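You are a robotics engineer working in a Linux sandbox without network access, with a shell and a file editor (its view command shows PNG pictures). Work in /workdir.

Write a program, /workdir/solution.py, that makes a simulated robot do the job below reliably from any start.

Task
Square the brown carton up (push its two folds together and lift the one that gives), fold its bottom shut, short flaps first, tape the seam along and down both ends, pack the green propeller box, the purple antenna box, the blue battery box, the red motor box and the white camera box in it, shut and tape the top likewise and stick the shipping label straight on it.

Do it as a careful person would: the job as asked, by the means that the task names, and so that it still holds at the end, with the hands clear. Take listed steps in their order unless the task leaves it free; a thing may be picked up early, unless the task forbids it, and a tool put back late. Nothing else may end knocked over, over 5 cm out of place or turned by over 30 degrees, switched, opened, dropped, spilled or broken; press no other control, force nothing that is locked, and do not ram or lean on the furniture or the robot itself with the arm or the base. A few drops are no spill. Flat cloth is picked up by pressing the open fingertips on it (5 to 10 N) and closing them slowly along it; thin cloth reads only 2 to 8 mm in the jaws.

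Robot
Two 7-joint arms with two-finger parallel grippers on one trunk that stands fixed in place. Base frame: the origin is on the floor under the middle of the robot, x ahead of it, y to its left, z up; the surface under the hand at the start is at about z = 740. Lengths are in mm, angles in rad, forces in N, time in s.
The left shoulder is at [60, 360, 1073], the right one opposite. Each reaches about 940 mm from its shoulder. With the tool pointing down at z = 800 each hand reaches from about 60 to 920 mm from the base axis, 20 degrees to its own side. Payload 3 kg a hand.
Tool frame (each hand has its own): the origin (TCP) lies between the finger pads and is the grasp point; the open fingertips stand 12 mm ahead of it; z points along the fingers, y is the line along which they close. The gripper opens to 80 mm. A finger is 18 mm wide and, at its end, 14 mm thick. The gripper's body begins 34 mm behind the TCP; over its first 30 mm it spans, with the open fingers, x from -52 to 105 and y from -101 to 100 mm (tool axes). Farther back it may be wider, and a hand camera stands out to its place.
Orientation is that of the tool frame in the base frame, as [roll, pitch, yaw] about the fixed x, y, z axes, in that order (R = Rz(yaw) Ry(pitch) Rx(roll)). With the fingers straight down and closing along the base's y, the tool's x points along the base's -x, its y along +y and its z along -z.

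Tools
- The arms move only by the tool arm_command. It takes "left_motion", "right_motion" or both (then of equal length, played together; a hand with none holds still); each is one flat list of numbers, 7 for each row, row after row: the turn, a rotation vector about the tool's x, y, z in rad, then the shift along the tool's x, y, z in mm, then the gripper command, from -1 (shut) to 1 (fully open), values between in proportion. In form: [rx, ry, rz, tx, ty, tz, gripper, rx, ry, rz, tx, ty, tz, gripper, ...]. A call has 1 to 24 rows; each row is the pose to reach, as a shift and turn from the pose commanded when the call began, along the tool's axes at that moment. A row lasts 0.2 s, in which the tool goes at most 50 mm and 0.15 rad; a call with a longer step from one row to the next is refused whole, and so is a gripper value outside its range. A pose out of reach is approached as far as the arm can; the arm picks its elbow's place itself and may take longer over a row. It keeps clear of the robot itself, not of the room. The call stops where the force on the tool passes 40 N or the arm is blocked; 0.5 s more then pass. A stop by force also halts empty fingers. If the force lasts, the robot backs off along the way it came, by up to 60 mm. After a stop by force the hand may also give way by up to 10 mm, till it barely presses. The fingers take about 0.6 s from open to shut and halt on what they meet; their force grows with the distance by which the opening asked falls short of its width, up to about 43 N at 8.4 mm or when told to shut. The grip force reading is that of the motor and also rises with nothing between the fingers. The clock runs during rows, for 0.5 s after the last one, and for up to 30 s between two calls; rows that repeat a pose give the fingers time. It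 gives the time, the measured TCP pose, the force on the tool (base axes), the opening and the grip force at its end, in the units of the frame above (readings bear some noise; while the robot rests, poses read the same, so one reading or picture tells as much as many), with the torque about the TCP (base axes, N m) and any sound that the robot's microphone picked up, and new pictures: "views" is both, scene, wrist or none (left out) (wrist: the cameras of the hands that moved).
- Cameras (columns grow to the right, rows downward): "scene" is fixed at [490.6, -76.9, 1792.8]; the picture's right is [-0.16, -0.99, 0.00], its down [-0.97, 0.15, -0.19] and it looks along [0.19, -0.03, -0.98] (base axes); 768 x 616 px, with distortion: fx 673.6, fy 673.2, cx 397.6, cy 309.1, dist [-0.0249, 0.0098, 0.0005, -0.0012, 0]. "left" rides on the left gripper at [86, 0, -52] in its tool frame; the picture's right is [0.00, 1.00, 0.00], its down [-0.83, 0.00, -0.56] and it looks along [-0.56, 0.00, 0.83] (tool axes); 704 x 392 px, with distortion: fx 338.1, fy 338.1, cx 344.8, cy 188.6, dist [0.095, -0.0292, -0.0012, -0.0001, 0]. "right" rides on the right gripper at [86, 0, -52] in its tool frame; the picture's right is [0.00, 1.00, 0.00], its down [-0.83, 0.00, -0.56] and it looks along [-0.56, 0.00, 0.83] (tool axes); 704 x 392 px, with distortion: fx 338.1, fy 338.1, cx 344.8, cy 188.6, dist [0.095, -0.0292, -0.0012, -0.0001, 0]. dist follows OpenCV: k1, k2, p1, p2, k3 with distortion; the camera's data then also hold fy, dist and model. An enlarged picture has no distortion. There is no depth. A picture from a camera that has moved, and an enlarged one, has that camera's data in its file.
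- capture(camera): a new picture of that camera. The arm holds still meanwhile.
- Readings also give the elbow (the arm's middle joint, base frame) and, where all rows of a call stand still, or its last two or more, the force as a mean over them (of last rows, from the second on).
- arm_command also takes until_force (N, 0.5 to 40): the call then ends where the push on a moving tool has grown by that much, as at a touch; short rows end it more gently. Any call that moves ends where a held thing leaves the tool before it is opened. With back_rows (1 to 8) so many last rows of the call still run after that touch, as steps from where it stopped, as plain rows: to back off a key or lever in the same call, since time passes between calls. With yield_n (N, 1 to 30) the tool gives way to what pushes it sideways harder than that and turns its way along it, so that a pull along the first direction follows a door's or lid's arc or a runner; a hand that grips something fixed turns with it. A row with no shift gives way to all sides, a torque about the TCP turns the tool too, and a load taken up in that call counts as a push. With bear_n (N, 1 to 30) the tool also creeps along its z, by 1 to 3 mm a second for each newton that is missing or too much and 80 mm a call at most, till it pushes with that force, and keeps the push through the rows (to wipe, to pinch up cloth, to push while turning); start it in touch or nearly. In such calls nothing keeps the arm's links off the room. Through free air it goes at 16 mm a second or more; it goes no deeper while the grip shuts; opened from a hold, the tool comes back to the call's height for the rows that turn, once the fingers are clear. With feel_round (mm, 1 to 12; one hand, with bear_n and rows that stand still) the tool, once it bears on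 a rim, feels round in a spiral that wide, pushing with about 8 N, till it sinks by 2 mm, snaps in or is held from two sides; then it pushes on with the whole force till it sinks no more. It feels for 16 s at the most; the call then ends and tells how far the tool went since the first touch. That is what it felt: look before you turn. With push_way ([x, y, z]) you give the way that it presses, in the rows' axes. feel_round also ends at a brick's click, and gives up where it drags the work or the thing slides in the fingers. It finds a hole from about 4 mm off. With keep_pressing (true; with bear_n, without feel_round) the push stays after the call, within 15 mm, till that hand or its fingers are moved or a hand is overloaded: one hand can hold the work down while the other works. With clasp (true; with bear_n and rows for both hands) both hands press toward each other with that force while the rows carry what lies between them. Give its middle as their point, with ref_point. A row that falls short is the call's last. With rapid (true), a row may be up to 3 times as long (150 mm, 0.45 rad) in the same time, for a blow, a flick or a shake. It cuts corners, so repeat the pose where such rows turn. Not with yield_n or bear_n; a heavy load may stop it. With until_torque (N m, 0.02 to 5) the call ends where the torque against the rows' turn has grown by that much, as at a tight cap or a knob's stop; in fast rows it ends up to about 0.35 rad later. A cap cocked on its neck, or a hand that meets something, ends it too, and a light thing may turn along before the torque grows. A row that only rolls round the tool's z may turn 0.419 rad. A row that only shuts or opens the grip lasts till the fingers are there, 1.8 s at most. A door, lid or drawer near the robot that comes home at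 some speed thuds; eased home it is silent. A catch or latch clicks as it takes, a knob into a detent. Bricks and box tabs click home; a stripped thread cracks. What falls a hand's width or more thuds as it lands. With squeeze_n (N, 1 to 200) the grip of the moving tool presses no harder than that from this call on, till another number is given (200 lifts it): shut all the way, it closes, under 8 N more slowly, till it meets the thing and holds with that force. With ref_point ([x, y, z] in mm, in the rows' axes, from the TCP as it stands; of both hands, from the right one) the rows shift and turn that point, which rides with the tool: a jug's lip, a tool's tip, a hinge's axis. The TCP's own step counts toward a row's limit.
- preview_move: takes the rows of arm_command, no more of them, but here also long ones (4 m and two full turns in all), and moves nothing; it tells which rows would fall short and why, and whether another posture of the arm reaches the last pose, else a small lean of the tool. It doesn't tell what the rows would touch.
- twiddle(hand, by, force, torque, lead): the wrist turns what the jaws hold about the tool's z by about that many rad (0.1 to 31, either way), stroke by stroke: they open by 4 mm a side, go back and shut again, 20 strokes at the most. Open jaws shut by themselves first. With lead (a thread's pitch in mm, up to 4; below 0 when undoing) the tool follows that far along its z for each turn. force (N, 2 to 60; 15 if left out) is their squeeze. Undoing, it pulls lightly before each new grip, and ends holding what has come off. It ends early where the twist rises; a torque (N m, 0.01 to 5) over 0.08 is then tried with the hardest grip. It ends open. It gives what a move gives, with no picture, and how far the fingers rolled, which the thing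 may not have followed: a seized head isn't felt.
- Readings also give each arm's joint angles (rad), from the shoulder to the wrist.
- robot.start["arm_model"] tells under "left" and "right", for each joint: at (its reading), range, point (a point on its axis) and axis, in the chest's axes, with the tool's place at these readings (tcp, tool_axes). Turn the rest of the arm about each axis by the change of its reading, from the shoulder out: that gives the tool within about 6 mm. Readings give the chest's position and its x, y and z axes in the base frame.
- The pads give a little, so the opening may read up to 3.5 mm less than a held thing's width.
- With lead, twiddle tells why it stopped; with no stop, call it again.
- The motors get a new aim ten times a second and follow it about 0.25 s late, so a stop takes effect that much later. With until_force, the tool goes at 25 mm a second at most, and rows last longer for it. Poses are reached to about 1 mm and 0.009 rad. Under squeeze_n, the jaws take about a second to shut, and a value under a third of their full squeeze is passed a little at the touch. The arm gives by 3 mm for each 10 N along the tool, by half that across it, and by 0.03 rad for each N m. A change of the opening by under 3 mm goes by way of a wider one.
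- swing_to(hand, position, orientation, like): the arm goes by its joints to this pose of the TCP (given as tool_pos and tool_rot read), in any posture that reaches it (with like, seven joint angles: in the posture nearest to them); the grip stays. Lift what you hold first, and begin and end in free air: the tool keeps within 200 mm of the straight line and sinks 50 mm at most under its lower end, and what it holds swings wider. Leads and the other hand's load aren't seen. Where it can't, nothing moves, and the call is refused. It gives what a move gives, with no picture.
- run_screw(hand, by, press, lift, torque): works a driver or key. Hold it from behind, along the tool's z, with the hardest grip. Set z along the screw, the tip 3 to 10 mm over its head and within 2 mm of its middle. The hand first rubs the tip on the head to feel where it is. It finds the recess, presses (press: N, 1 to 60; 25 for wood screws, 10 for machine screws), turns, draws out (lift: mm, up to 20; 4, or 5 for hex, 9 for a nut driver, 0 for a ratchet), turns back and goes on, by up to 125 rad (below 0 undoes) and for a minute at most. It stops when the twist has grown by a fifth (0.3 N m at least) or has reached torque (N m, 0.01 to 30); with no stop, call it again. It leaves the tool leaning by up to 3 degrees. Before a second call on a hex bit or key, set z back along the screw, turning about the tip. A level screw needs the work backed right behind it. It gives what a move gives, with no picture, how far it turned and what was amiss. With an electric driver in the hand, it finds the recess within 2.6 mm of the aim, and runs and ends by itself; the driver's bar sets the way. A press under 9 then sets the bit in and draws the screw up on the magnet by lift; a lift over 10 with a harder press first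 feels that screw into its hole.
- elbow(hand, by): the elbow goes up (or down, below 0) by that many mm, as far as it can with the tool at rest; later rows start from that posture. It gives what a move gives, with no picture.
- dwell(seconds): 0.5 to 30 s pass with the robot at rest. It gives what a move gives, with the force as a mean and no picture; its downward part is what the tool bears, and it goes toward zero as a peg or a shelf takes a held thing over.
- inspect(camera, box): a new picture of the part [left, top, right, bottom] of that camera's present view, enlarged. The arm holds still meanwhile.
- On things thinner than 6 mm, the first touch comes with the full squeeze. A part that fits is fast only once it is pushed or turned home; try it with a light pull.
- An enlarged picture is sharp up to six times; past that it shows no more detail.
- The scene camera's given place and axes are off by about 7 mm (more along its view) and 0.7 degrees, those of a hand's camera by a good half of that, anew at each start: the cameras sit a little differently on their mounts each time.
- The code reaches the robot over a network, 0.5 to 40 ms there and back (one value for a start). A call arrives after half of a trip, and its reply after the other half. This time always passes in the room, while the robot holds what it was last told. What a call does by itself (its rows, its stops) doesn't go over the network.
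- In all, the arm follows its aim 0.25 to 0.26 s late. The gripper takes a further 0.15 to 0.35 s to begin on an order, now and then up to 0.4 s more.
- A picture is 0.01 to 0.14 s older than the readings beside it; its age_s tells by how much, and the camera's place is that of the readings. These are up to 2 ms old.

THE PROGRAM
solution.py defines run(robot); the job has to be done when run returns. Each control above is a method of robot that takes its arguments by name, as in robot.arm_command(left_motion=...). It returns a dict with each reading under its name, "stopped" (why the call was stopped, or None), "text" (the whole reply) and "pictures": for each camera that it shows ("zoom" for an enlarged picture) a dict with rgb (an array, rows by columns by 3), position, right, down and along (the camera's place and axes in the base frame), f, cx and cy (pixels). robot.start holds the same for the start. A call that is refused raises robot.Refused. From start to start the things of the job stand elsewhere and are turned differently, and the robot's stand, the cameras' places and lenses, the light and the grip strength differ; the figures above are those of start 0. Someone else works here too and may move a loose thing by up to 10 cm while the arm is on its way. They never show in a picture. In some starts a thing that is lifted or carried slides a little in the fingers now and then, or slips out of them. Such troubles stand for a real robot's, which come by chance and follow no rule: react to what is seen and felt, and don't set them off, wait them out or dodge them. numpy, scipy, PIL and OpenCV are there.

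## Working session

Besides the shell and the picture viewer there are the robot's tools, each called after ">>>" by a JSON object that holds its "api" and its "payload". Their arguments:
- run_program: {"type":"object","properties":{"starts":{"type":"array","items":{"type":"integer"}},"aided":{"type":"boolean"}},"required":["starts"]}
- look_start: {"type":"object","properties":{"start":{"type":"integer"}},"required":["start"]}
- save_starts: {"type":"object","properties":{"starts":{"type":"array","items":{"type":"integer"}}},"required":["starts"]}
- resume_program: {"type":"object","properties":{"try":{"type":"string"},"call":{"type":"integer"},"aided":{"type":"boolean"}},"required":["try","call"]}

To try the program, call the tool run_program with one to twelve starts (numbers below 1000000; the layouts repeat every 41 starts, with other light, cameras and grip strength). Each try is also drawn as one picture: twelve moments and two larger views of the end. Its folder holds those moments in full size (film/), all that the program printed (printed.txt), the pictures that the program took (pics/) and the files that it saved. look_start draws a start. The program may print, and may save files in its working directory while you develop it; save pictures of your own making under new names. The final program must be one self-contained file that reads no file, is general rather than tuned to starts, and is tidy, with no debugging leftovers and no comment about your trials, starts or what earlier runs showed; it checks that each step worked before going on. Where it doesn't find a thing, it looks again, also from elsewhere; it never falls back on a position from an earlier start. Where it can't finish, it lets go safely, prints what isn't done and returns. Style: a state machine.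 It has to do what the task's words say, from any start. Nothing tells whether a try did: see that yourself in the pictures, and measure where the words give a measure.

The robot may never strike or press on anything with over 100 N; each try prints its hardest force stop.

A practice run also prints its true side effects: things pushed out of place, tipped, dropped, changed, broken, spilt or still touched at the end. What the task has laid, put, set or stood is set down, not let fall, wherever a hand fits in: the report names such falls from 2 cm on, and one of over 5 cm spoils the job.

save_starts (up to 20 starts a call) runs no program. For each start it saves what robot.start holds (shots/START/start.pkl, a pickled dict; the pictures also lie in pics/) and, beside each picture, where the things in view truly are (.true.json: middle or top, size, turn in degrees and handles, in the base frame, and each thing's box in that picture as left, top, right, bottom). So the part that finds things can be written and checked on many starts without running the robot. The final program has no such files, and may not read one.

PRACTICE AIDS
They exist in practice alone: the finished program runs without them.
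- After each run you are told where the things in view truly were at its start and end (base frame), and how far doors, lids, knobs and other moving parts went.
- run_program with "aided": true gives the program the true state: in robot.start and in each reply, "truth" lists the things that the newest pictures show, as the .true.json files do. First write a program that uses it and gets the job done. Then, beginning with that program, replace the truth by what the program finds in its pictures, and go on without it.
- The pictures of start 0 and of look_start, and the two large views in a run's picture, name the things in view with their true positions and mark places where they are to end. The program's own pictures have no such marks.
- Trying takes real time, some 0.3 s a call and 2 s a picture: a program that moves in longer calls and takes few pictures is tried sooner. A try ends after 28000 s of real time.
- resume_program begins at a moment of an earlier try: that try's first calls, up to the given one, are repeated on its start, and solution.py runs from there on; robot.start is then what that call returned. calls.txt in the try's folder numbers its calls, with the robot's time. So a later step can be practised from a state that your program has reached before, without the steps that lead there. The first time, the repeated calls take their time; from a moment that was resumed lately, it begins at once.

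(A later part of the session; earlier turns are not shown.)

```bash
cd /workdir; cat src/50_arms.py
```

```text
# ---------------------------------------------------------------- arms

REST = {hand: Pose(np.array([500, -50 + 530 * SIDE[hand], HIGH]), downward(-60 * SIDE[hand]), 80) for hand in HANDS}


class Trouble(Exception):
    """A step did not go as it should."""


class OutOfReach(Trouble):
    """An arm could not follow its path."""


class Arms:
    """Moves the hands along poses given in the base frame."""

    def __init__(self, robot):
        self.robot, self.reply = robot, robot.start
        self.aim = {hand: self.pose(hand) for hand in HANDS}

    def pose(self, hand):
        axes = Rotation.from_euler('xyz', self.reply[hand + '_tool_rot']).as_matrix()
        return Pose(np.array(self.reply[hand + '_tool_pos'], float), axes, self.opening(hand))

    def opening(self, hand):
        return self.reply[hand + '_opening']

    def force(self, hand):
        return np.array(self.reply.get(hand + '_mean force', self.reply[hand + '_contact_force']))

    def _resume_from_reading(self, hand):
        self.aim[hand] = self.pose(hand).opened(self.aim[hand].opening)

    def _rows(self, paths, step, turn):
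        """Cut the paths into rows. Paths with equally many poses keep in step."""
        legs = {}
        for hand, path in paths.items():
            legs[hand], last = [], self.aim[hand]
            for pose in path:
                pose = pose.opened(last.opening) if pose.opening is None else pose
                angle = np.degrees(Rotation.from_matrix(last.axes.T @ pose.axes).magnitude())
                count = max(np.linalg.norm(pose.point - last.point) / step, angle / turn, 1)
                legs[hand].append((last, pose, math.ceil(count)))
                last = pose
        in_step = len({len(path) for path in paths.values()}) == 1
        rows = {hand: [] for hand in paths}
        for hand in paths:
            for k, (last, pose, count) in enumerate(legs[hand]):
                count = max(other[k][2] for other in legs.values()) if in_step else count
                rows[hand] += [last.toward(pose, share) for share in np.arange(1, count + 1) / count]
        length = max((len(r) for r in rows.values()), default=0)
        return {hand: r + r[-1:] * (length - len(r)) for hand, r in rows.items()}, length

    def move(self, paths, step=48, turn=8.4, loaded=False, **options):
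        """Follow a path of poses with each given hand. Tells whether a force that was asked for ended it.

        In free air the move also makes up for the arm's present error; a loaded move keeps the arm's tension.
        """
        if not loaded:
            for hand in paths:
                self._resume_from_reading(hand)
        rows, length = self._rows(paths, step, turn)
        for first in range(0, length, 24):
            motions = {}
            for hand in paths:
                start, numbers = self.aim[hand], []
                for row in rows[hand][first:first + 24]:
                    numbers += [*Rotation.from_matrix(start.axes.T @ row.axes).as_rotvec(),
                                *(row.point - start.point) @ start.axes, np.clip(row.opening / 40 - 1, -1, 1)]
                    self.aim[hand] = row
                motions[hand + '_motion'] = [float(n) for n in numbers]
            self.reply = self.robot.arm_command(**motions, **options)
            stopped = self.reply['stopped']
            shorts = {hand: np.linalg.norm(self.pose(hand).point - self.aim[hand].point) for hand in paths}
            gave_way = stopped or 'bear_n' in options
            for hand, short in shorts.items():
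                if gave_way or short > (7 if f'{hand} hand out of reach' in self.reply['text'] else 25):
                    self._resume_from_reading(hand)
            if max(shorts.values()) > 25 and not gave_way:
                raise OutOfReach(f'the {max(shorts, key=shorts.get)} hand fell {max(shorts.values()):.0f} mm short')
            if stopped and 'as was asked' in stopped:
                return True
            if stopped:
                raise Trouble(stopped)
        return False

    def go(self, hand, *path, **options):
        return self.move({hand: path}, **options)

    def both(self, path_of, place, **options):
        """Move both hands along the paths that a function gives for each, in a place's frame."""
        return self.move({hand: [pose.within(place) for pose in path_of(hand)] for hand in HANDS}, **options)

    def touch(self, hand, pose, force, **options):
        return self.go(hand, pose, until_force=force, step=3, loaded=True, **options)

    def bear(self, hand, path, way, force, **options):
        """Follow a path while pressing along a way with a force."""
        push_way = [float(n) for n in way @ self.pose(hand).axes]
        self.go(hand, *path, bear_n=force, push_way=push_way, **options)

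    def grip(self, hand, opening, **options):
        """Work the fingers where the hand is. Gives the opening that they reach."""
        self.go(hand, *[self.aim[hand].opened(opening)] * 3, loaded=True, **options)
        return self.opening(hand)

    def rise(self, hands, height):
        """Lift hands to a height. If an arm cannot follow, they are set more upright on the way."""
        def paths(tilt):
            poses = {hand: self.pose(hand).opened(None) for hand in hands}
            return {hand: [drawn_in(hand, pose.righted(tilt).raised(height))] for hand, pose in poses.items()
                    if pose.point[2] < height - 15}

        try:
            self.move(paths(0))
        except OutOfReach:
            self.move(paths(35))

    def joints(self, hand):
        return np.array(self.reply[hand + '_joint angles'])

    def _turning_path(self, hand, pose):
        """A straight path to a pose, along which the wrist's joints turn evenly."""
        start, first, last = self.pose(hand), self.joints(hand), easy_posture(hand, pose)[0]
        forearms = [Rotation.from_matrix(p.axes) * wrist_turn(hand, q).inv() for p, q in ((start, first), (pose, last))]
        sway = (forearms[0].inv() * forearms[1]).as_rotvec()
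        path = []
        for share in np.arange(1, 6) / 5:
            turn = forearms[0] * Rotation.from_rotvec(sway * share) * wrist_turn(hand, first + (last - first) * share)
            path.append(Pose(start.point + (pose.point - start.point) * share, turn.as_matrix(), pose.opening))
        return path

    def _awkward(self, hand, wound):
        """Whether the arm is in a posture from which it may not follow: shoulder wound up or wrist turned over."""
        joints, easy = self.joints(hand), easy_posture(hand, self.pose(hand))[0]
        return abs(joints[2]) > wound or joints[5] < -.2 and abs(joints[4] - easy[4]) > 1.2

    def travel(self, poses, height=HIGH):
        """Bring hands to poses by way of a safe height. An arm that fares badly starts anew from the easy posture."""
        stuck = []
        for last_try in (False, True):
            self.rise(poses, height)
            for hand in poses:
                if hand in stuck or self._awkward(hand, 1.7):
                    self.swing(hand)
            try:
                self.move({hand: self._turning_path(hand, drawn_in(hand, pose.raised(height))) + [pose]
                           for hand, pose in poses.items()})
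            except OutOfReach:
                if last_try:
                    raise
            stuck = [hand for hand, pose in poses.items()
                     if self._awkward(hand, 2.3) or np.linalg.norm(self.pose(hand).point - pose.point) > 25]
            if not stuck:
                break
        for hand in poses:
            self._raise_elbow(hand)

    def _raise_elbow(self, hand):
        """An elbow that has sunk inward would be in the other arm's way."""
        inward = SIDE[hand] * unit(np.cross(self.pose(hand).back(207).point - SHOULDERS[hand], Z))
        if self.joints(hand)[1] > .3 and (self.reply[hand + '_elbow'] - SHOULDERS[hand]) @ inward > 60:
            self.reply = self.robot.elbow(hand=hand, by=150)

    def swing(self, hand):
        """Go by the joints into the easy posture, well out on the hand's own side, if there is a way."""
        for shift in ((0, 0, 50), (120, -100 * SIDE[hand], 120)):
            aside = REST[hand].shifted(shift)
            try:
                self.reply = self.robot.swing_to(
                    hand=hand, position=[float(n) for n in aside.point],
                    orientation=[float(n) for n in Rotation.from_matrix(aside.axes).as_euler('xyz')],
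                    like=[float(n) for n in easy_posture(hand, aside)[0]])
            except self.robot.Refused:
                continue
            self._resume_from_reading(hand)
            if self.reply['stopped']:
                raise Trouble(self.reply['stopped'])
            return
```

```bash
cd /workdir; cat src/60_planning.py
```

```text
# ---------------------------------------------------------------- planning

WORK_POSES, TAPING_POSES = work_poses()
SPREAD = (0, 0, -75, -75)       # the top flaps during packing
# Per box: the pitch at which it is taken by its end (None: upright, in the middle), and the hand's x and y in the
# carton. The two long boxes go on the floor and the others on top of them, where the fingers can set them down.
PACKING = {'green': (24, 34, -26), 'purple': (28, 28, 26), 'blue': (None, 12, 26),
           'red': (None, 25, -24), 'white': (None, -25, -25)}
# A thing goes to a place while a hand goes from one pose to another; the way is 'dragged', 'slid', 'low' or 'high'.
Move = namedtuple('Move', 'name hand way start end place')
ARM_ROOM = 40                   # what the robot itself keeps free between its arms
SLACKS = (0, 5, 10)             # by which the margins round things shrink where no move is found


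class Carton(namedtuple('Carton', 'attitude place flaps skew', defaults=[(0, 0, 0, 0), 0.0])):
    """The carton: 'flat', 'lying', 'inverted' or 'upright', with the angles of its upper flaps."""

    def blocks(self):
        shape = flat_shape() if self.attitude == 'flat' else carton_shape(self.attitude, self.flaps, self.skew)
        return placed(shape.hull, self.place)


class Table:
    """What stands where, and the places and grasps that follow from it."""

    def __init__(self):
        self.edge = None
        self.shapes = {'feeder': feeder_shape(), 'board': board_shape(), 'shirts': shirts_shape()}
        self.lies = {'gun': READY, **BOXES}         # for a box, its length, width and height as it lies
        self.places = {}
        self.spot = None            # where the carton is worked on
        self.gun_home = None        # where the gun was found
        self.gun_stand = None       # where it waits while there is taping to do

    def shape(self, name):
        if name in BOXES:
            return box_shape(name, self.lies[name])
        return gun_shape(self.lies[name]) if name == 'gun' else self.shapes[name]

    def hull(self, name):
        return placed(self.shape(name).hull, self.places[name])

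    def blocks(self, without=()):
        return [block for name in self.places if name not in without for block in self.hull(name)]

    def fixtures(self, without=()):
        return self.blocks((*BOXES, *without))

    def obstacles(self, name, carton, slack=0):
        """What a hand has to keep clear of while it moves a thing. The slack takes from the margins."""
        return [Block(block.centre, block.half - slack, block.axes) for block in self.blocks([name]) + carton]

    def loose_boxes(self):
        return [name for name in BOXES if name in self.places]

    def work_balls(self):
        """The room that the hands, the gun and the carton need, in the frame of the spot."""
        hands = balls_along(WORK_POSES['left'] + WORK_POSES['right'])
        turning = np.column_stack([circle(0, 0, TABLE + 5, 138, 30), np.zeros(30)])
        floor = np.array([(x, y, TABLE + 5, 20) for x in range(-100, 101, 40) for y in range(-70, 71, 35)])
        gun = np.vstack([balls_along(p.opened(22) for p in TAPING_POSES)] + [gun_balls(p) for p in TAPING_POSES])
        return np.vstack([hands, turning, floor]), gun

    @staticmethod
    def room_between_arms(carton, gun):
        """Between the right arm at the gun and the left one that holds the flaps of the carton down."""
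        grasp = gun_grasp().within(gun)
        return between_balls(np.vstack([arm_balls('right', pose) for pose in (grasp, grasp.back(35))]),
                             arm_balls('left', straddle_pose('upright').within(carton)))

    def choose_spot(self):
        """The place for the carton with the most room and reach to spare."""
        hands, gun = self.work_balls()
        pinch = label_pinch_pose().within(self.places['feeder'])
        pinch = balls_along([pinch, pinch.back(50)])
        shut = [Block.spanning((-109, 109), (-79, 79), (TABLE, top_of('upright')))]
        filling = [Pose(np.array([x, -26, TABLE + 72]), downward(180 * (x < 0))) for x in (-35, 35)]
        filling += short_flap_path('left', 'upright')[:2]
        clasp = flip_pose('left', HALF_SHORT, MIDDLE['upright'] + FLIP_OFFSET, 0)
        fixtures, but_gun = self.fixtures(), self.fixtures(['gun'])

        def spare(spot):
            reach = [reach_left('right', p.within(spot)) for p in TAPING_POSES + WORK_POSES['right'][-3:]]
            reach += [reach_left('left', p.within(spot)) for p in filling]
            rooms = [min(reach) - 5, 515 - max(reach), spot.x - 130 - self.edge]
            if min(rooms) > -10:
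                rooms += [clearance(balls_within(hands, spot), fixtures), clearance(balls_within(gun, spot), but_gun),
                          clearance(pinch, placed(shut, spot)), 55 - 100 * easy_posture('left', clasp.within(spot))[1],
                          self.room_between_arms(spot, self.gun_home) + 10]
            return -np.log(np.exp(-np.array(rooms) / 8).sum()) * 8 - 100 * (len(rooms) == 3) - spot.yaw / 5

        spots = itertools.product(range(490, 611, 12), range(-290, -30, 15), (20, 23, 26, 30))
        self.spot = max((Place(*spot) for spot in spots), key=spare)
        return spare(self.spot)

    def choose_gun_stand(self):
        """The gun's home, or a place near it if that leaves too little room between the arms."""
        home, hands = self.gun_home, balls_within(self.work_balls()[0], self.spot)
        obstacles = self.fixtures(['gun'])

        def worth(place):
            return min(self.room_between_arms(self.spot, place) - ARM_ROOM, clearance(self.rim('gun', place), obstacles) - 10,
                       clearance(hands, placed(self.shape('gun').hull, place)), 18) - place.gap(home) / 15

        places = [Place(home.x + x, home.y - y, yaw) for x in range(0, 151, 25) for y in (0, 20, 40) for yaw in (0, 12, 24)]
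        self.gun_stand = home if self.room_between_arms(self.spot, home) > ARM_ROOM + 5 else max(places, key=worth)

    def gun_lies_at(self, place):
        return self.lies['gun'] == READY and self.places['gun'].near(place, 25, 12)

    def squaring_balls(self):
        """The room needed to square the carton and to clasp it, in the flat carton's frame."""
        poses = [pose for hand in HANDS for pose in squaring_path(hand)[::4] + [fold_pose(hand, 2, 0, -12)]]
        poses += [clasp_pose(hand, half, TABLE + 120, -45).shifted(62 * Y) for hand in HANDS for half in (105, 140)]
        return np.vstack([balls_along(poses), block_balls(flat_shape().hull)])

    def choose_squaring_place(self):
        balls, fixtures = self.squaring_balls(), self.fixtures()

        def worth(place):
            room = min(clearance(balls_within(balls, place), fixtures), place.x - self.edge - 85, 25)
            return room - (place.gap(Place(max(self.spot.x - 60, 480), self.spot.y - 50, 0)) + 4 * abs(place.yaw)) / 15

        places = itertools.product(range(440, 581, 20), range(-350, -49, 15), (-16, -8, 0, 8, 16))
        return max((Place(*place) for place in places), key=worth)

    @staticmethod
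    def sweep(route):
        rim = block_balls(flat_shape().hull, 20)
        rim = rim[rim[:, 2] > TABLE + 10]
        return np.vstack([balls_within(rim, a.toward(b, share)) for a, b in zip(route, route[1:])
                          for share in np.linspace(0, 1, 2 + int(a.gap(b) / 15 + abs(a.yaw - b.yaw) / 4))])

    def choose_route(self, start, goal):
        """A way to slide the flat carton that touches no fixture and few boxes."""
        start = start._replace(yaw=goal.yaw + wrap(start.yaw - goal.yaw))
        fixtures = self.fixtures()

        def cost(route):
            balls = self.sweep(route)
            struck = sum(clearance(balls, self.hull(name)) < 8 for name in self.loose_boxes())
            length = sum(a.gap(b) for a, b in zip(route, route[1:]))
            return 20 * max(0, 8 - clearance(balls, fixtures)) + 10 * struck + length / 25

        routes = [[start, goal]]
        for x, y in itertools.product((-50, 0, 50), (-50, 0, 50, 100)):
            middle = Place(max(goal.x + x, self.edge + 75), goal.y + y, 0)
            routes.append([start, middle._replace(yaw=start.yaw), middle._replace(yaw=goal.yaw), goal])
        return min(routes, key=cost)

    @staticmethod
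    def roomiest(hand, options, obstacles):
        """The best of some ways to take hold of a thing, or None if none is free."""
        best, most = None, -np.inf
        for pose, awkward in sorted(options, key=lambda option: option[1]):
            if 15 - awkward > most:
                balls = balls_along([pose, pose.back(30), pose.back(70), pose.shifted(40 * Z), pose.shifted(90 * Z)])
                balls = np.vstack([balls, forearm_balls(hand, pose)])
                room = min(clearance(balls, obstacles), np.min(balls[:, 2] - balls[:, 3]) - TABLE, 15)
                if room > 4 and room - awkward > most:
                    best, most = pose, room - awkward
        return best

    def is_free(self, hand, pose, obstacles):
        return within_reach(hand, pose) and self.roomiest(hand, [(pose, 0)], obstacles) is not None

    def packing_grasp(self, name, place, carton):
        """The grasp with which a box can go straight into the carton, once those before it are packed."""
        pitch = PACKING[name][0]
        before = list(BOXES)[:list(BOXES).index(name) + 1]
        obstacles = self.blocks(before) + placed(carton_shape('upright', SPREAD).blocks, carton)
        options = grasps('left', place, self.lies[name], [pitch or 0], (0, -8, 8), at_end=pitch is not None)
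        return self.roomiest('left', options, obstacles)

    def lifting_grasp(self, hand, name, place, obstacles):
        options = grasps(hand, place, self.lies[name], (0, 15, -15, 30, -30, 45, -45), (0, -8, 8, -15, 15, -20, 20))
        return self.roomiest(hand, options, obstacles)

    def rim(self, name, place):
        return block_balls(placed(self.shape(name).hull, place), 12)

    def lifts(self, hand, name, obstacles, good):
        """Moves that lift a box to a good, free place."""
        here = self.places[name]
        grasp = self.lifting_grasp(hand, name, here, obstacles)
        if grasp is None:
            return
        places = [Place(x, y, here.yaw + azimuth - azimuth_of(grasp.axes)) for azimuth in (45, 0, -45, -90, -135, -180)
                  for x in np.arange(max(self.edge + 70, 330), self.edge + 420, 25)
                  for y in np.arange(self.spot.y + 125, self.places['shirts'].y + 130, 25)]
        for place in sorted(places, key=lambda p: p.gap(here) + abs(wrap(p.yaw - here.yaw)) / 2):
            pose = grasp.carried(here, place)
            if (within_reach(hand, pose) and clearance(self.rim(name, place), obstacles) > 45
                    and clearance(balls_along([pose, pose.back(50)]), obstacles) > 10 and good(place)):
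                yield Move(name, hand, 'high', grasp, pose, place)

    def drags(self, hand, name, obstacles, good):
        """Moves that draw a thing along the table to a good place. The fingers press behind its middle, lest it tip."""
        here = self.places[name]
        least = min(clearance(self.rim(name, here), obstacles) - 1, 8)
        options = sorted(presses(hand, here, self.shape(name).tops), key=lambda option: option[1])
        poses = [pose for pose, _ in options if self.roomiest(hand, [(pose, 0)], obstacles)]
        for length, way in itertools.product((35, 60, 100, 150, 200) if poses else (), circle(0, 0, 0, 1, 16)):
            track = [Place(*(here() + way * d)[:2], here.yaw) for d in np.linspace(length, 0, length // 12)]
            if (track[0].x > self.edge + 60 and clearance(self.rim(name, track[0]), obstacles) > 12
                    and clearance(np.vstack([self.rim(name, p) for p in track]), obstacles) > least and good(track[0])):
                for pose in (pose.shifted(-behind * way) for behind in (10, 3) for pose in poses):
                    path = [pose.carried(here, place) for place in track]
                    if (within_reach(hand, path[0]) and self.roomiest(hand, [(pose, 0)], obstacles)
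                            and clearance(balls_along(path[::2]), obstacles) > 4):
                        yield Move(name, hand, 'dragged', pose, path[0], track[0])

    def rearrangement(self, names, good, carton):
        """A move that brings one of some boxes to a good place.

        Failing that, it brings one to where the left hand can lift it, takes a neighbour away, or draws one nearer.
        """
        def liftable(name, place):
            return self.lifting_grasp('left', name, place, self.obstacles(name, carton))

        def gap(place):
            return min(place.gap(self.places[name]) for name in names)

        def aside(name, place):
            return gap(place) > 190 and good(name, place)

        def nearer(name, place):
            handy = Place(self.edge + 150, self.spot.y + 330, 0)
            return place.gap(handy) < self.places[name].gap(handy) - 30

        stuck = [name for name in names if not liftable(name, self.places[name])]
        neighbours = [name for name in self.loose_boxes() if 0 < gap(self.places[name]) < 170]
        neighbours.sort(key=lambda name: gap(self.places[name]))
        goals = (good, names), (liftable, stuck), (aside, neighbours), (nearer, stuck)
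        for slack, (goal, chosen) in itertools.product(SLACKS, goals):
            for means, hand, name in itertools.product((self.lifts, self.drags), HANDS, chosen):
                for move in means(hand, name, self.obstacles(name, carton, slack), functools.partial(goal, name)):
                    return move
        raise Trouble('found no way to move the box that is ' + ' or '.join(names))

    def choose_gun_way(self, grasp, carton):
        """The low way for the gun that keeps farthest from the carton, the fixtures and the left arm."""
        obstacles = self.fixtures(['gun']) + carton.blocks()
        left = arm_balls('left', straddle_pose(carton.attitude).within(carton.place))

        def cost(end):
            rooms = [min(clearance(np.vstack([gun_balls(pose), hand_balls(pose.opened(22))]), obstacles),
                         between_balls(arm_balls('right', pose), left), reach_left('right', pose))
                     for pose in gun_way(grasp, carton.place, *end)]
            return np.square(np.minimum(rooms, 40) - 40).sum() + np.hypot(end[0] + 20, end[1] + 190)

        ends = itertools.product(range(-140, 101, 40), range(-280, -159, 30))
        return gun_way(grasp, carton.place, *min(ends, key=cost))

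    def slides(self, hand, name, obstacles, good):
        """Moves that slide the gun by its handle to a good place, turning it toward its stand."""
        here = self.places[name]
        least = min(clearance(self.rim(name, here), obstacles) - 1, 8)
        poses = [pose.within(here) for pose in handle_grasps(self.lies[name])]
        poses = [pose for pose in poses if self.is_free(hand, pose, obstacles + self.hull(name)[1:])]
        turn = wrap(self.gun_stand.yaw - here.yaw)
        places = [Place(here.x + x, here.y + y, here.yaw + by) for x in range(-200, 151, 50) for y in range(-200, 51, 50)
                  for by in {np.clip(turn, -most, most) for most in (0, 45, 90)}] if poses else []
        for place in sorted(filter(self.on_table, places), key=self.way_to_stand):
            track = [here.toward(place, share) for share in np.linspace(1, 0, 12)]
            if (clearance(self.rim(name, place), obstacles) > 25
                    and clearance(np.vstack([self.rim(name, p) for p in track]), obstacles) > least and good(place)):
                for pose in poses:
                    path = [pose.carried(here, p) for p in track]
                    if all(within_reach(hand, p) for p in path[::4]) and clearance(balls_along(path), obstacles) > 6:
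                        yield Move(name, hand, 'slid', pose, path[0], place)

    def on_table(self, gun):
        """Whether the gun's middle is no nearer to an edge than is known to be safe."""
        return gun.x > self.edge + 150 and gun.y > self.gun_stand.y - 25

    def way_to_stand(self, gun):
        return gun.gap(self.gun_stand) + 2 * abs(wrap(gun.yaw - self.gun_stand.yaw))

    def gun_lifts(self, goal, obstacles):
        """Moves that lift the gun to a goal. If it does not lie on its plate, they tip it over near there."""
        here, lie = self.places['gun'], self.lies['gun']
        release = Pose(at_height(GUN_GRIP, TABLE + lie.release), rot(X, lie.tip) @ downward(0, -GUN_TILT - 1), 48)
        shifts = itertools.product(range(-150, 1, 50), range(0, 121, 40), (0, -20, 20, 180)) if lie.tip else [(0, 0, 0)]
        for x, y, turn in sorted(shifts, key=lambda shift: np.linalg.norm(np.subtract(shift, (0, max(lie.tip, 0), 0)))):
            place = Place(goal.x + x, goal.y + y, here.yaw + wrap(goal.yaw + turn - here.yaw))
            if not lie.tip or (self.is_free('right', release.within(place), obstacles)
                               and clearance(self.rim('gun', place), obstacles) > 35):
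                sweep = np.vstack([self.rim('gun', here.toward(place, share)) for share in np.linspace(.1, .9, 9)])
                way = 'low' if abs(place.yaw - here.yaw) < 70 and clearance(sweep, obstacles) > 20 else 'high'
                yield Move('gun', 'right', way, gun_grasp(lie, 48).within(here), release.within(place), place)

    def gun_move(self, goal, carton):
        """The next move that brings the gun toward a goal: a lift, else a move to where it can be lifted, or nearer."""
        def free(place, slack):
            return self.is_free('right', gun_grasp(self.lies['gun'], 48).within(place), self.obstacles('gun', carton, slack))

        def liftable(place):
            return self.on_table(place) and free(place, -15)

        def nearer(place):
            return self.on_table(place) and self.way_to_stand(place) < self.way_to_stand(here) - 40

        here = self.places['gun']
        for slack in SLACKS:
            obstacles = self.obstacles('gun', carton, slack)
            moves = [means(hand, 'gun', obstacles, good) for hand in HANDS[::-1] for good in (liftable, nearer)
                     for means in (self.slides, self.drags)]
            if free(here, slack):
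                moves.insert(0, self.gun_lifts(goal, obstacles))
            for move in itertools.chain(*moves):
                return move
        raise Trouble('found no way to get at the gun')
```

```bash
cd /workdir; sed -n 1,350p src/70_job.py
```

```text
# ---------------------------------------------------------------- the job

SURVEY = [{hand: Pose(np.array([540, y, HIGH + 20]), rot(X, 8 * SIDE[hand]) @ downward(-90 * SIDE[hand]), 80)
           for hand, y in zip(HANDS, ys)} for ys in ((400, -630), (130, -330))]
FACE = {'inverted': 'bottom', 'upright': 'top'}
STEPS = ['square the carton', 'shut the bottom', 'tape the bottom', *(f'pack the {name} box' for name in BOXES),
         'shut the top', 'tape the top', 'stick the label']
# Where to go on after trouble, if not with the same state, and how often a state may run for one step of the job.
RESUME = {'slide': 'clear', 'square': 'assess', 'stand': 'assess', 'flip': 'assess', 'take_gun': 'fetch_gun',
          'tape': 'fetch_gun', 'put_gun': 'fetch_gun', 'stick': 'rub'}
PATIENCE = {'clear': 20, 'pack': 12, 'fetch_gun': 14, 'take_gun': 8, 'slide': 6, 'fold_longs': 10}


def sure(fit):
    return fit is not None and fit.edges > .4 and fit.colour > .3 and fit.seen > .35


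class Job:
    """The state machine: each state is a method that gives the name of the next one."""

    def __init__(self, robot):
        self.robot, self.arms, self.table = robot, Arms(robot), Table()
        self.eyes = Eyes(robot, self.arms)
        self.carton = None
        self.squaring_place = self.route = None
        self.taped = False          # whether a strip is on that has not been checked yet
        self.loads = {}             # per hand, the pose at which it can set down what it holds
        self.clasping = False
        self.look_alike = {}        # per box, the area of its colour that the carton shows without it
        self.todo = list(STEPS)
        self.visits = Counter()

    def run(self, state='survey'):
        while state:
            self.visits[state, self.todo[0]] += 1
            if self.visits[state, self.todo[0]] > PATIENCE.get(state, 4):
                break
            try:
                state = getattr(self, state)()
            except (Trouble, self.robot.Refused) as trouble:
                print(f'{state}: {trouble}')
                self.let_go()
                state = None if self.loads else RESUME.get(state, state)
        self.let_go()
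        print('Not done: ' + ', '.join(self.todo) if self.todo else 'The job is done.')

    def finished(self, step):
        if step in self.todo:
            self.todo.remove(step)

    # ------------------------------------------------------------ looking

    def travel(self, **poses):
        self.arms.travel(poses, HIGH if self.carton.attitude == 'inverted' else LOW_WAY)

    def pictures_from(self, **poses):
        self.travel(**poses)
        return [self.eyes.look(hand) for hand in poses]

    def watch_pose(self, hand, side_on=None):
        """From the hand's side at the carton, with the wrist turned as it is unless told otherwise."""
        if side_on is None:
            side_on = self.arms.pose(hand).axes[:, 0] @ (SIDE[hand] * Y - Z) < -.5
        axes = sideways(hand, 70) if side_on else downward(-90 * SIDE[hand], -16)
        middle = {'flat': TABLE, 'lying': TABLE + 80, 'inverted': TABLE + 150, 'upright': TABLE + 90}
        return drawn_in(hand, gaze(self.carton.place(z=middle[self.carton.attitude]), axes, 400))

    def fit_carton(self, views, carton, radius):
        """The carton as these views show it near a guess, and the evidence for it."""
        if carton.attitude == 'flat':
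            fit = (find_large(flat_shape(), views, carton.place, radius, np.arange(-180, 180, 6)) if radius
                   else find_near(flat_shape(), views, carton.place))
            return carton._replace(place=fit.place), fit.edges - .1
        fit, flaps, skew = find_carton(views, *carton, radius)
        return Carton(carton.attitude, fit.place, flaps, skew), fit.edges

    def glance(self, views):
        """Correct the carton's place by views taken in the midst of the work, if they show it well. Gives that place."""
        carton, evidence = self.fit_carton(views, self.carton, 0)
        if evidence > .28:
            self.carton = self.carton._replace(place=carton.place)
        return self.carton.place

    def locate_carton(self, views=None, others=()):
        """Find the carton, which may also be in one of some other states. Looks from elsewhere if need be.

        An open carton shows most edges of a shut one too, so the shut one has to match clearly better.
        """
        for attempt in range(3):
            if attempt or not views:
                views = self.pictures_from(**{hand: self.watch_pose(hand, (None, False, True)[attempt]) for hand in HANDS})
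            for radius in (0, 130):
                carton, evidence = max((self.fit_carton(views, guess, radius) for guess in (self.carton, *others)),
                                       key=lambda found: found[1] - .1 * (found[0].flaps == SHUT))
                if evidence > .3:
                    self.carton = carton
                    return views
        raise Trouble('the carton is not to be seen')

    def recognise(self, name, views):
        """Note where these views show a loose thing. Tells whether they do."""
        table, screens = self.table, self.carton.blocks() if self.carton.attitude != 'flat' else ()
        last = table.places.get(name)
        fits = {table.lies.get(name): last and find_near(table.shape(name), views, last, screens)}
        if name == 'gun' and not (sure(fits[table.lies[name]]) and fits[table.lies[name]].colour > .55):
            fits = {lie: find_gun(views, lie, screens) for lie in GUN_LIES}
            fits = {lie: fit for lie, fit in fits.items() if fit and fit.seen > .6}
        elif name == 'feeder' and not sure(fits[None]):
            fits = {None: find_feeder(views)}
        elif name in BOXES and not sure(fits[table.lies[name]]):
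            length, width, height = BOXES[name]
            for size in ((length, width, height), (length, height, width)):
                if not any(map(sure, fits.values())):
                    fits[size] = find_box(views, name, size, screens)
        lies = [lie for lie in fits if sure(fits[lie])]
        if lies:
            table.lies[name] = max(lies, key=lambda lie: merit(fits[lie]))
            table.places[name] = fits[table.lies[name]].place
        return bool(lies)

    def find(self, name, hand):
        """Look for a thing from where the hand is, then from farther off and from other sides."""
        point = self.table.places[name](z=TABLE) if name in self.table.places else np.array([620, 100, TABLE])
        poses = [drawn_in(hand, gaze(point, downward(azimuth * SIDE[hand]), 460)) for azimuth in (0, -90)]
        if self.recognise(name, [self.eyes.look(hand)]):
            return
        for pose in poses + [poses_of_both[hand] for poses_of_both in SURVEY]:
            if self.recognise(name, self.pictures_from(**{hand: pose})):
                return
        raise Trouble(f'the {name} thing is not to be seen')

    def reach_for(self, name, hand, pose, offset):
        """Bring a hand near its pose at a thing and look again. Gives the corrected pose, or None if the thing has moved."""
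        before, lie, near = self.table.places[name], self.table.lies.get(name), pose.shifted(offset)
        self.travel(**{hand: near})
        self.find(name, hand)
        now = self.table.places[name]
        if not now.near(before, 10, 8) or self.table.lies.get(name) != lie:
            return None
        if np.linalg.norm(self.arms.pose(hand).point - near.point) > 25:
            self.travel(**{hand: near})
        return pose.carried(before, now)

    # ------------------------------------------------------------ handling

    def rest(self, hand):
        if np.linalg.norm(self.arms.pose(hand).point - REST[hand].point) > 20:
            self.travel(**{hand: REST[hand]})

    def pick_up(self, hand, pose, width, squeeze):
        self.arms.go(hand, pose.back(35))
        self.arms.go(hand, pose.back(25))
        if self.arms.go(hand, pose, until_force=8, step=5, loaded=True):
            raise Trouble('something is in the way of the fingers')
        if abs(self.arms.grip(hand, 0, squeeze_n=squeeze) + 1.5 - width) > 5:
            raise Trouble(f'the fingers shut to {self.arms.opening(hand):.0f} mm instead of {width} mm')
        self.loads[hand] = pose

    def release(self, hand):
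        self.arms.grip(hand, self.loads.pop(hand).opening)
        self.arms.go(hand, self.arms.pose(hand).back(40).opened(None))

    def set_down(self, hand, from_afar=True):
        held = self.loads[hand].opened(None)
        if from_afar:
            self.travel(**{hand: held.shifted(35 * Z)})
        self.arms.go(hand, held.shifted(22 * Z))
        self.arms.touch(hand, held.shifted(-8 * Z), 4)
        self.release(hand)

    def press_and_slide(self, hand, path, force, step):
        """Set the fingertips on a thing and take it along."""
        self.arms.go(hand, path[0].shifted(12 * Z))
        if not self.arms.touch(hand, path[0].shifted(-10 * Z), 3):
            raise Trouble('the fingers found nothing to press on')
        sunk = (self.arms.pose(hand).point - path[0].point) * Z
        self.arms.bear(hand, [pose.shifted(sunk) for pose in path[:1] * 4 + path[1:]], -Z, force, step=step, turn=4)
        self.arms.go(hand, self.arms.pose(hand).shifted(30 * Z).opened(None))

    def make(self, move):
        """Lift or drag a thing to another place, and look where it has come to lie."""
        name, hand = move.name, move.hand
        self.rest('right' if hand == 'left' else 'left')
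        start = self.reach_for(name, hand, move.start, -(130 if name == 'gun' else 70) * move.start.axes[:, 2])
        if start is None:
            return
        if move.way == 'dragged':
            self.press_and_slide(hand, [start, move.end], 10 if name == 'gun' else 4, 5)
        else:
            self.pick_up(hand, start, start.opening - 24, 200 if name == 'gun' else 25)
        if move.way == 'slid':
            here = self.table.places[name]
            goal = move.place._replace(yaw=here.yaw + wrap(move.place.yaw - here.yaw))
            self.arms.go(hand, *(start.carried(here, here.toward(goal, share)).opened(None)
                                 for share in np.linspace(0, 1, 12)), step=15, turn=5, loaded=True)
            self.release(hand)
        elif move.way != 'dragged':
            self.arms.go(hand, start.shifted(50 * Z).opened(None), step=20, loaded=True)
            self.loads[hand] = move.end
            if move.way == 'low':
                self.arms.go(hand, move.end.shifted(40 * Z).opened(None), step=30)
            self.set_down(hand, from_afar=move.way == 'high')
        self.table.places[name] = move.place
        self.arms.go(hand, drawn_in(hand, move.end.back(90).opened(80)))
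        self.find(name, hand)

    def carry(self, pose_of, half, start, end, lift):
        """Clasp the carton between both hands and set it down anew; start and end are (place, height, twist)."""
        def both(stages, **options):
            self.arms.move({hand: [pose_of(hand, half + gap, z + up, twist).within(place)
                                   for (place, z, twist), gap, up in stages] for hand in HANDS}, **options)

        def on_the_way(share):
            """The wrists turn best while the hands are square to the trunk."""
            place = start[0].toward(end[0], share)
            return (place._replace(yaw=place.yaw * max(0, 1 - 2 * np.sin(np.pi * share))), lift,
                    start[2] + (end[2] - start[2]) * share)

        self.travel(**{hand: pose_of(hand, half + 60, start[1] + 110, start[2]).within(start[0]) for hand in HANDS})
        both([(start, 45, 40), (start, 30, 0)])
        both([(start, 18, 0)])
        both([(start, -4.5, 0)] * 3, step=6, loaded=True)
        if (self.arms.force('left') - self.arms.force('right')) @ start[0].axes[:, 1] < 4:
            raise Trouble('the hands do not hold the carton')
        self.clasping = True
        both([(on_the_way(share), -4.5, 0) for share in np.linspace(0, 1, 13)] + [(end, -4.5, 8)], step=25, loaded=True)
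        both([(end, -4.5, 0)], step=4, loaded=True)
        self.clasping = False
        both([(end, 20, 0), (end, 50, 30)], step=20, loaded=True)
        both([(end, 75, 70), ((end[0]._replace(yaw=0), *end[1:]), 130, 200)])

    def let_go(self):
        """Set down whatever is held, and take both hands clear. An empty hand makes room first."""
        arms = self.arms

        def unclasp():
            arms.move({hand: [arms.aim[hand].shifted(-130 * Z)] for hand in HANDS}, until_force=5, step=5, loaded=True)

        def withdraw(hand):
            if hand not in self.loads and arms.opening(hand) < 10:
                arms.grip(hand, 14)
            arms.go(hand, drawn_in(hand, arms.pose(hand).back(25).shifted(10 * Z).opened(None)))

        def leave(hand):
            if hand in self.loads:
                from_afar = np.linalg.norm(arms.pose(hand).point - self.loads[hand].point) > 80
                if from_afar:
                    arms.rise([hand], HIGH + 60 if self.carton.attitude == 'inverted' else HIGH)
                self.set_down(hand, from_afar)
            if np.linalg.norm(arms.pose(hand).point - REST[hand].point) > 20:
                arms.travel({hand: REST[hand]})

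        self.loads = {hand: pose for hand, pose in self.loads.items() if arms.opening(hand) > 8}
        hands = sorted(HANDS[::-1], key=lambda hand: hand in self.loads)
        actions = [unclasp] if self.clasping else []
        actions += [functools.partial(action, hand) for action in (withdraw, leave, leave) for hand in hands]
        self.clasping = False
        for action in actions:
            try:
                action()
            except (Trouble, self.robot.Refused) as trouble:
                print(f'while letting go: {trouble}')
                self.loads = {hand: pose for hand, pose in self.loads.items() if arms.opening(hand) > 8}

    # ------------------------------------------------------------ states

    def survey(self):
        """Calibrate the hands' cameras, find everything and choose where to work."""
        eyes, table = self.eyes, self.table
        mounted = {hand: eyes.mount(hand) for hand in HANDS}
        views = {hand: [] for hand in HANDS}
        for poses in SURVEY:
            self.arms.travel(poses)
            for hand in HANDS:
                mounted[hand] = mounted[hand] or eyes.mount(hand)
                views[hand].append(eyes.look(hand))
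        for hand in HANDS:
            eyes.learn_wood(hand, views[hand])
        flat = find_large(flat_shape(), [views['left'][1], *views['right']], Place(620, -220, 0), 250,
                          np.arange(-180, 180, 6)).place
        self.carton = Carton('flat', flat)
        from_sides = self.locate_carton()
        flat = self.carton.place
        from_front = self.pictures_from(**{hand: gaze(flat(z=TABLE) + 135 * SIDE[hand] * Y, downward(), 400)
                                           for hand in HANDS})
        for hand, *pair in zip(HANDS, from_sides, from_front):
            views[hand] += pair
            eyes.trim(hand, views[hand], flat_shape(), flat)
        self.locate_carton(from_sides + from_front)
        overview = views['left'][:2] + views['right'][:2]
        table.edge = find_table_edge(overview)
        table.places['board'] = find_large(table.shape('board'), [*overview[1:], *from_front], Place(880, -250, 0), 200,
                                           np.arange(-35, 36, 4)).place
        table.places['shirts'] = find_large(table.shape('shirts'), views['left'][:1], Place(700, 350, 0), 200, [0]).place
        for name in ('gun', 'feeder', *BOXES):
            if not self.recognise(name, overview):
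                self.rest('left' if name == 'gun' else 'right')
                self.find(name, 'right' if name == 'gun' else 'left')
        table.gun_home = table.places['gun']
        table.choose_spot()
        table.choose_gun_stand()
        self.squaring_place = table.choose_squaring_place()
        return 'clear'

    def clear(self):
        """Move the boxes out of the room that the work on the carton needs, to places from which they can be packed."""
        table = self.table
        self.route = table.choose_route(self.carton.place, self.squaring_place)
        needed = np.vstack([balls_within(np.vstack(table.work_balls()), table.spot), table.sweep(self.route),
                            balls_within(table.squaring_balls(), self.squaring_place)])

        def room(name, place):
            return clearance(needed, placed(table.shape(name).hull, place))

        def good(name, place, margin=25):
            return room(name, place) > margin and table.packing_grasp(name, place, table.spot)

        names = [name for name in BOXES if not good(name, table.places[name], 8)]
        if names:
            self.make(table.rearrangement(names, good, self.carton.blocks()))
            return 'clear'
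        return 'slide'

    def slide(self):
        """Slide the flat carton to the place where it is squared."""
        before = self.carton.place
        self.locate_carton()
        here = self.carton.place
        if here.gap(before) > 25:
            return 'clear'
        if here.near(self.squaring_place, 15, 7):
            return 'square'
        route = [here._replace(yaw=self.route[0].yaw + wrap(here.yaw - self.route[0].yaw)), *self.route[1:]]
        quarter = 90 * round((45 - (route[0].yaw + route[-1].yaw) / 2) / 90)
        press = fingertip([0, -25, TABLE + 12], downward(quarter), 80)
        path = [press.within(a.toward(b, share)) for a, b in zip(route, route[1:]) for share in np.linspace(0, 1, 5)]
        self.travel(left=REST['left'], right=path[0].shifted(50 * Z))
        self.press_and_slide('right', path, 12, 12)
        self.carton = self.carton._replace(place=route[-1])
        self.locate_carton()
        self.route = [self.carton.place, self.squaring_place]
        return 'slide'

    def square(self):
        """Push the folds together, lift the one that gives, and bend the carton past square."""
        arms, before = self.arms, self.carton.place
        self.locate_carton(self.pictures_from(**{hand: fold_pose(hand, 2, 0, -10).within(before).shifted(170 * Z).opened(80)
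                                                 for hand in HANDS}))
        place = self.carton.place
```

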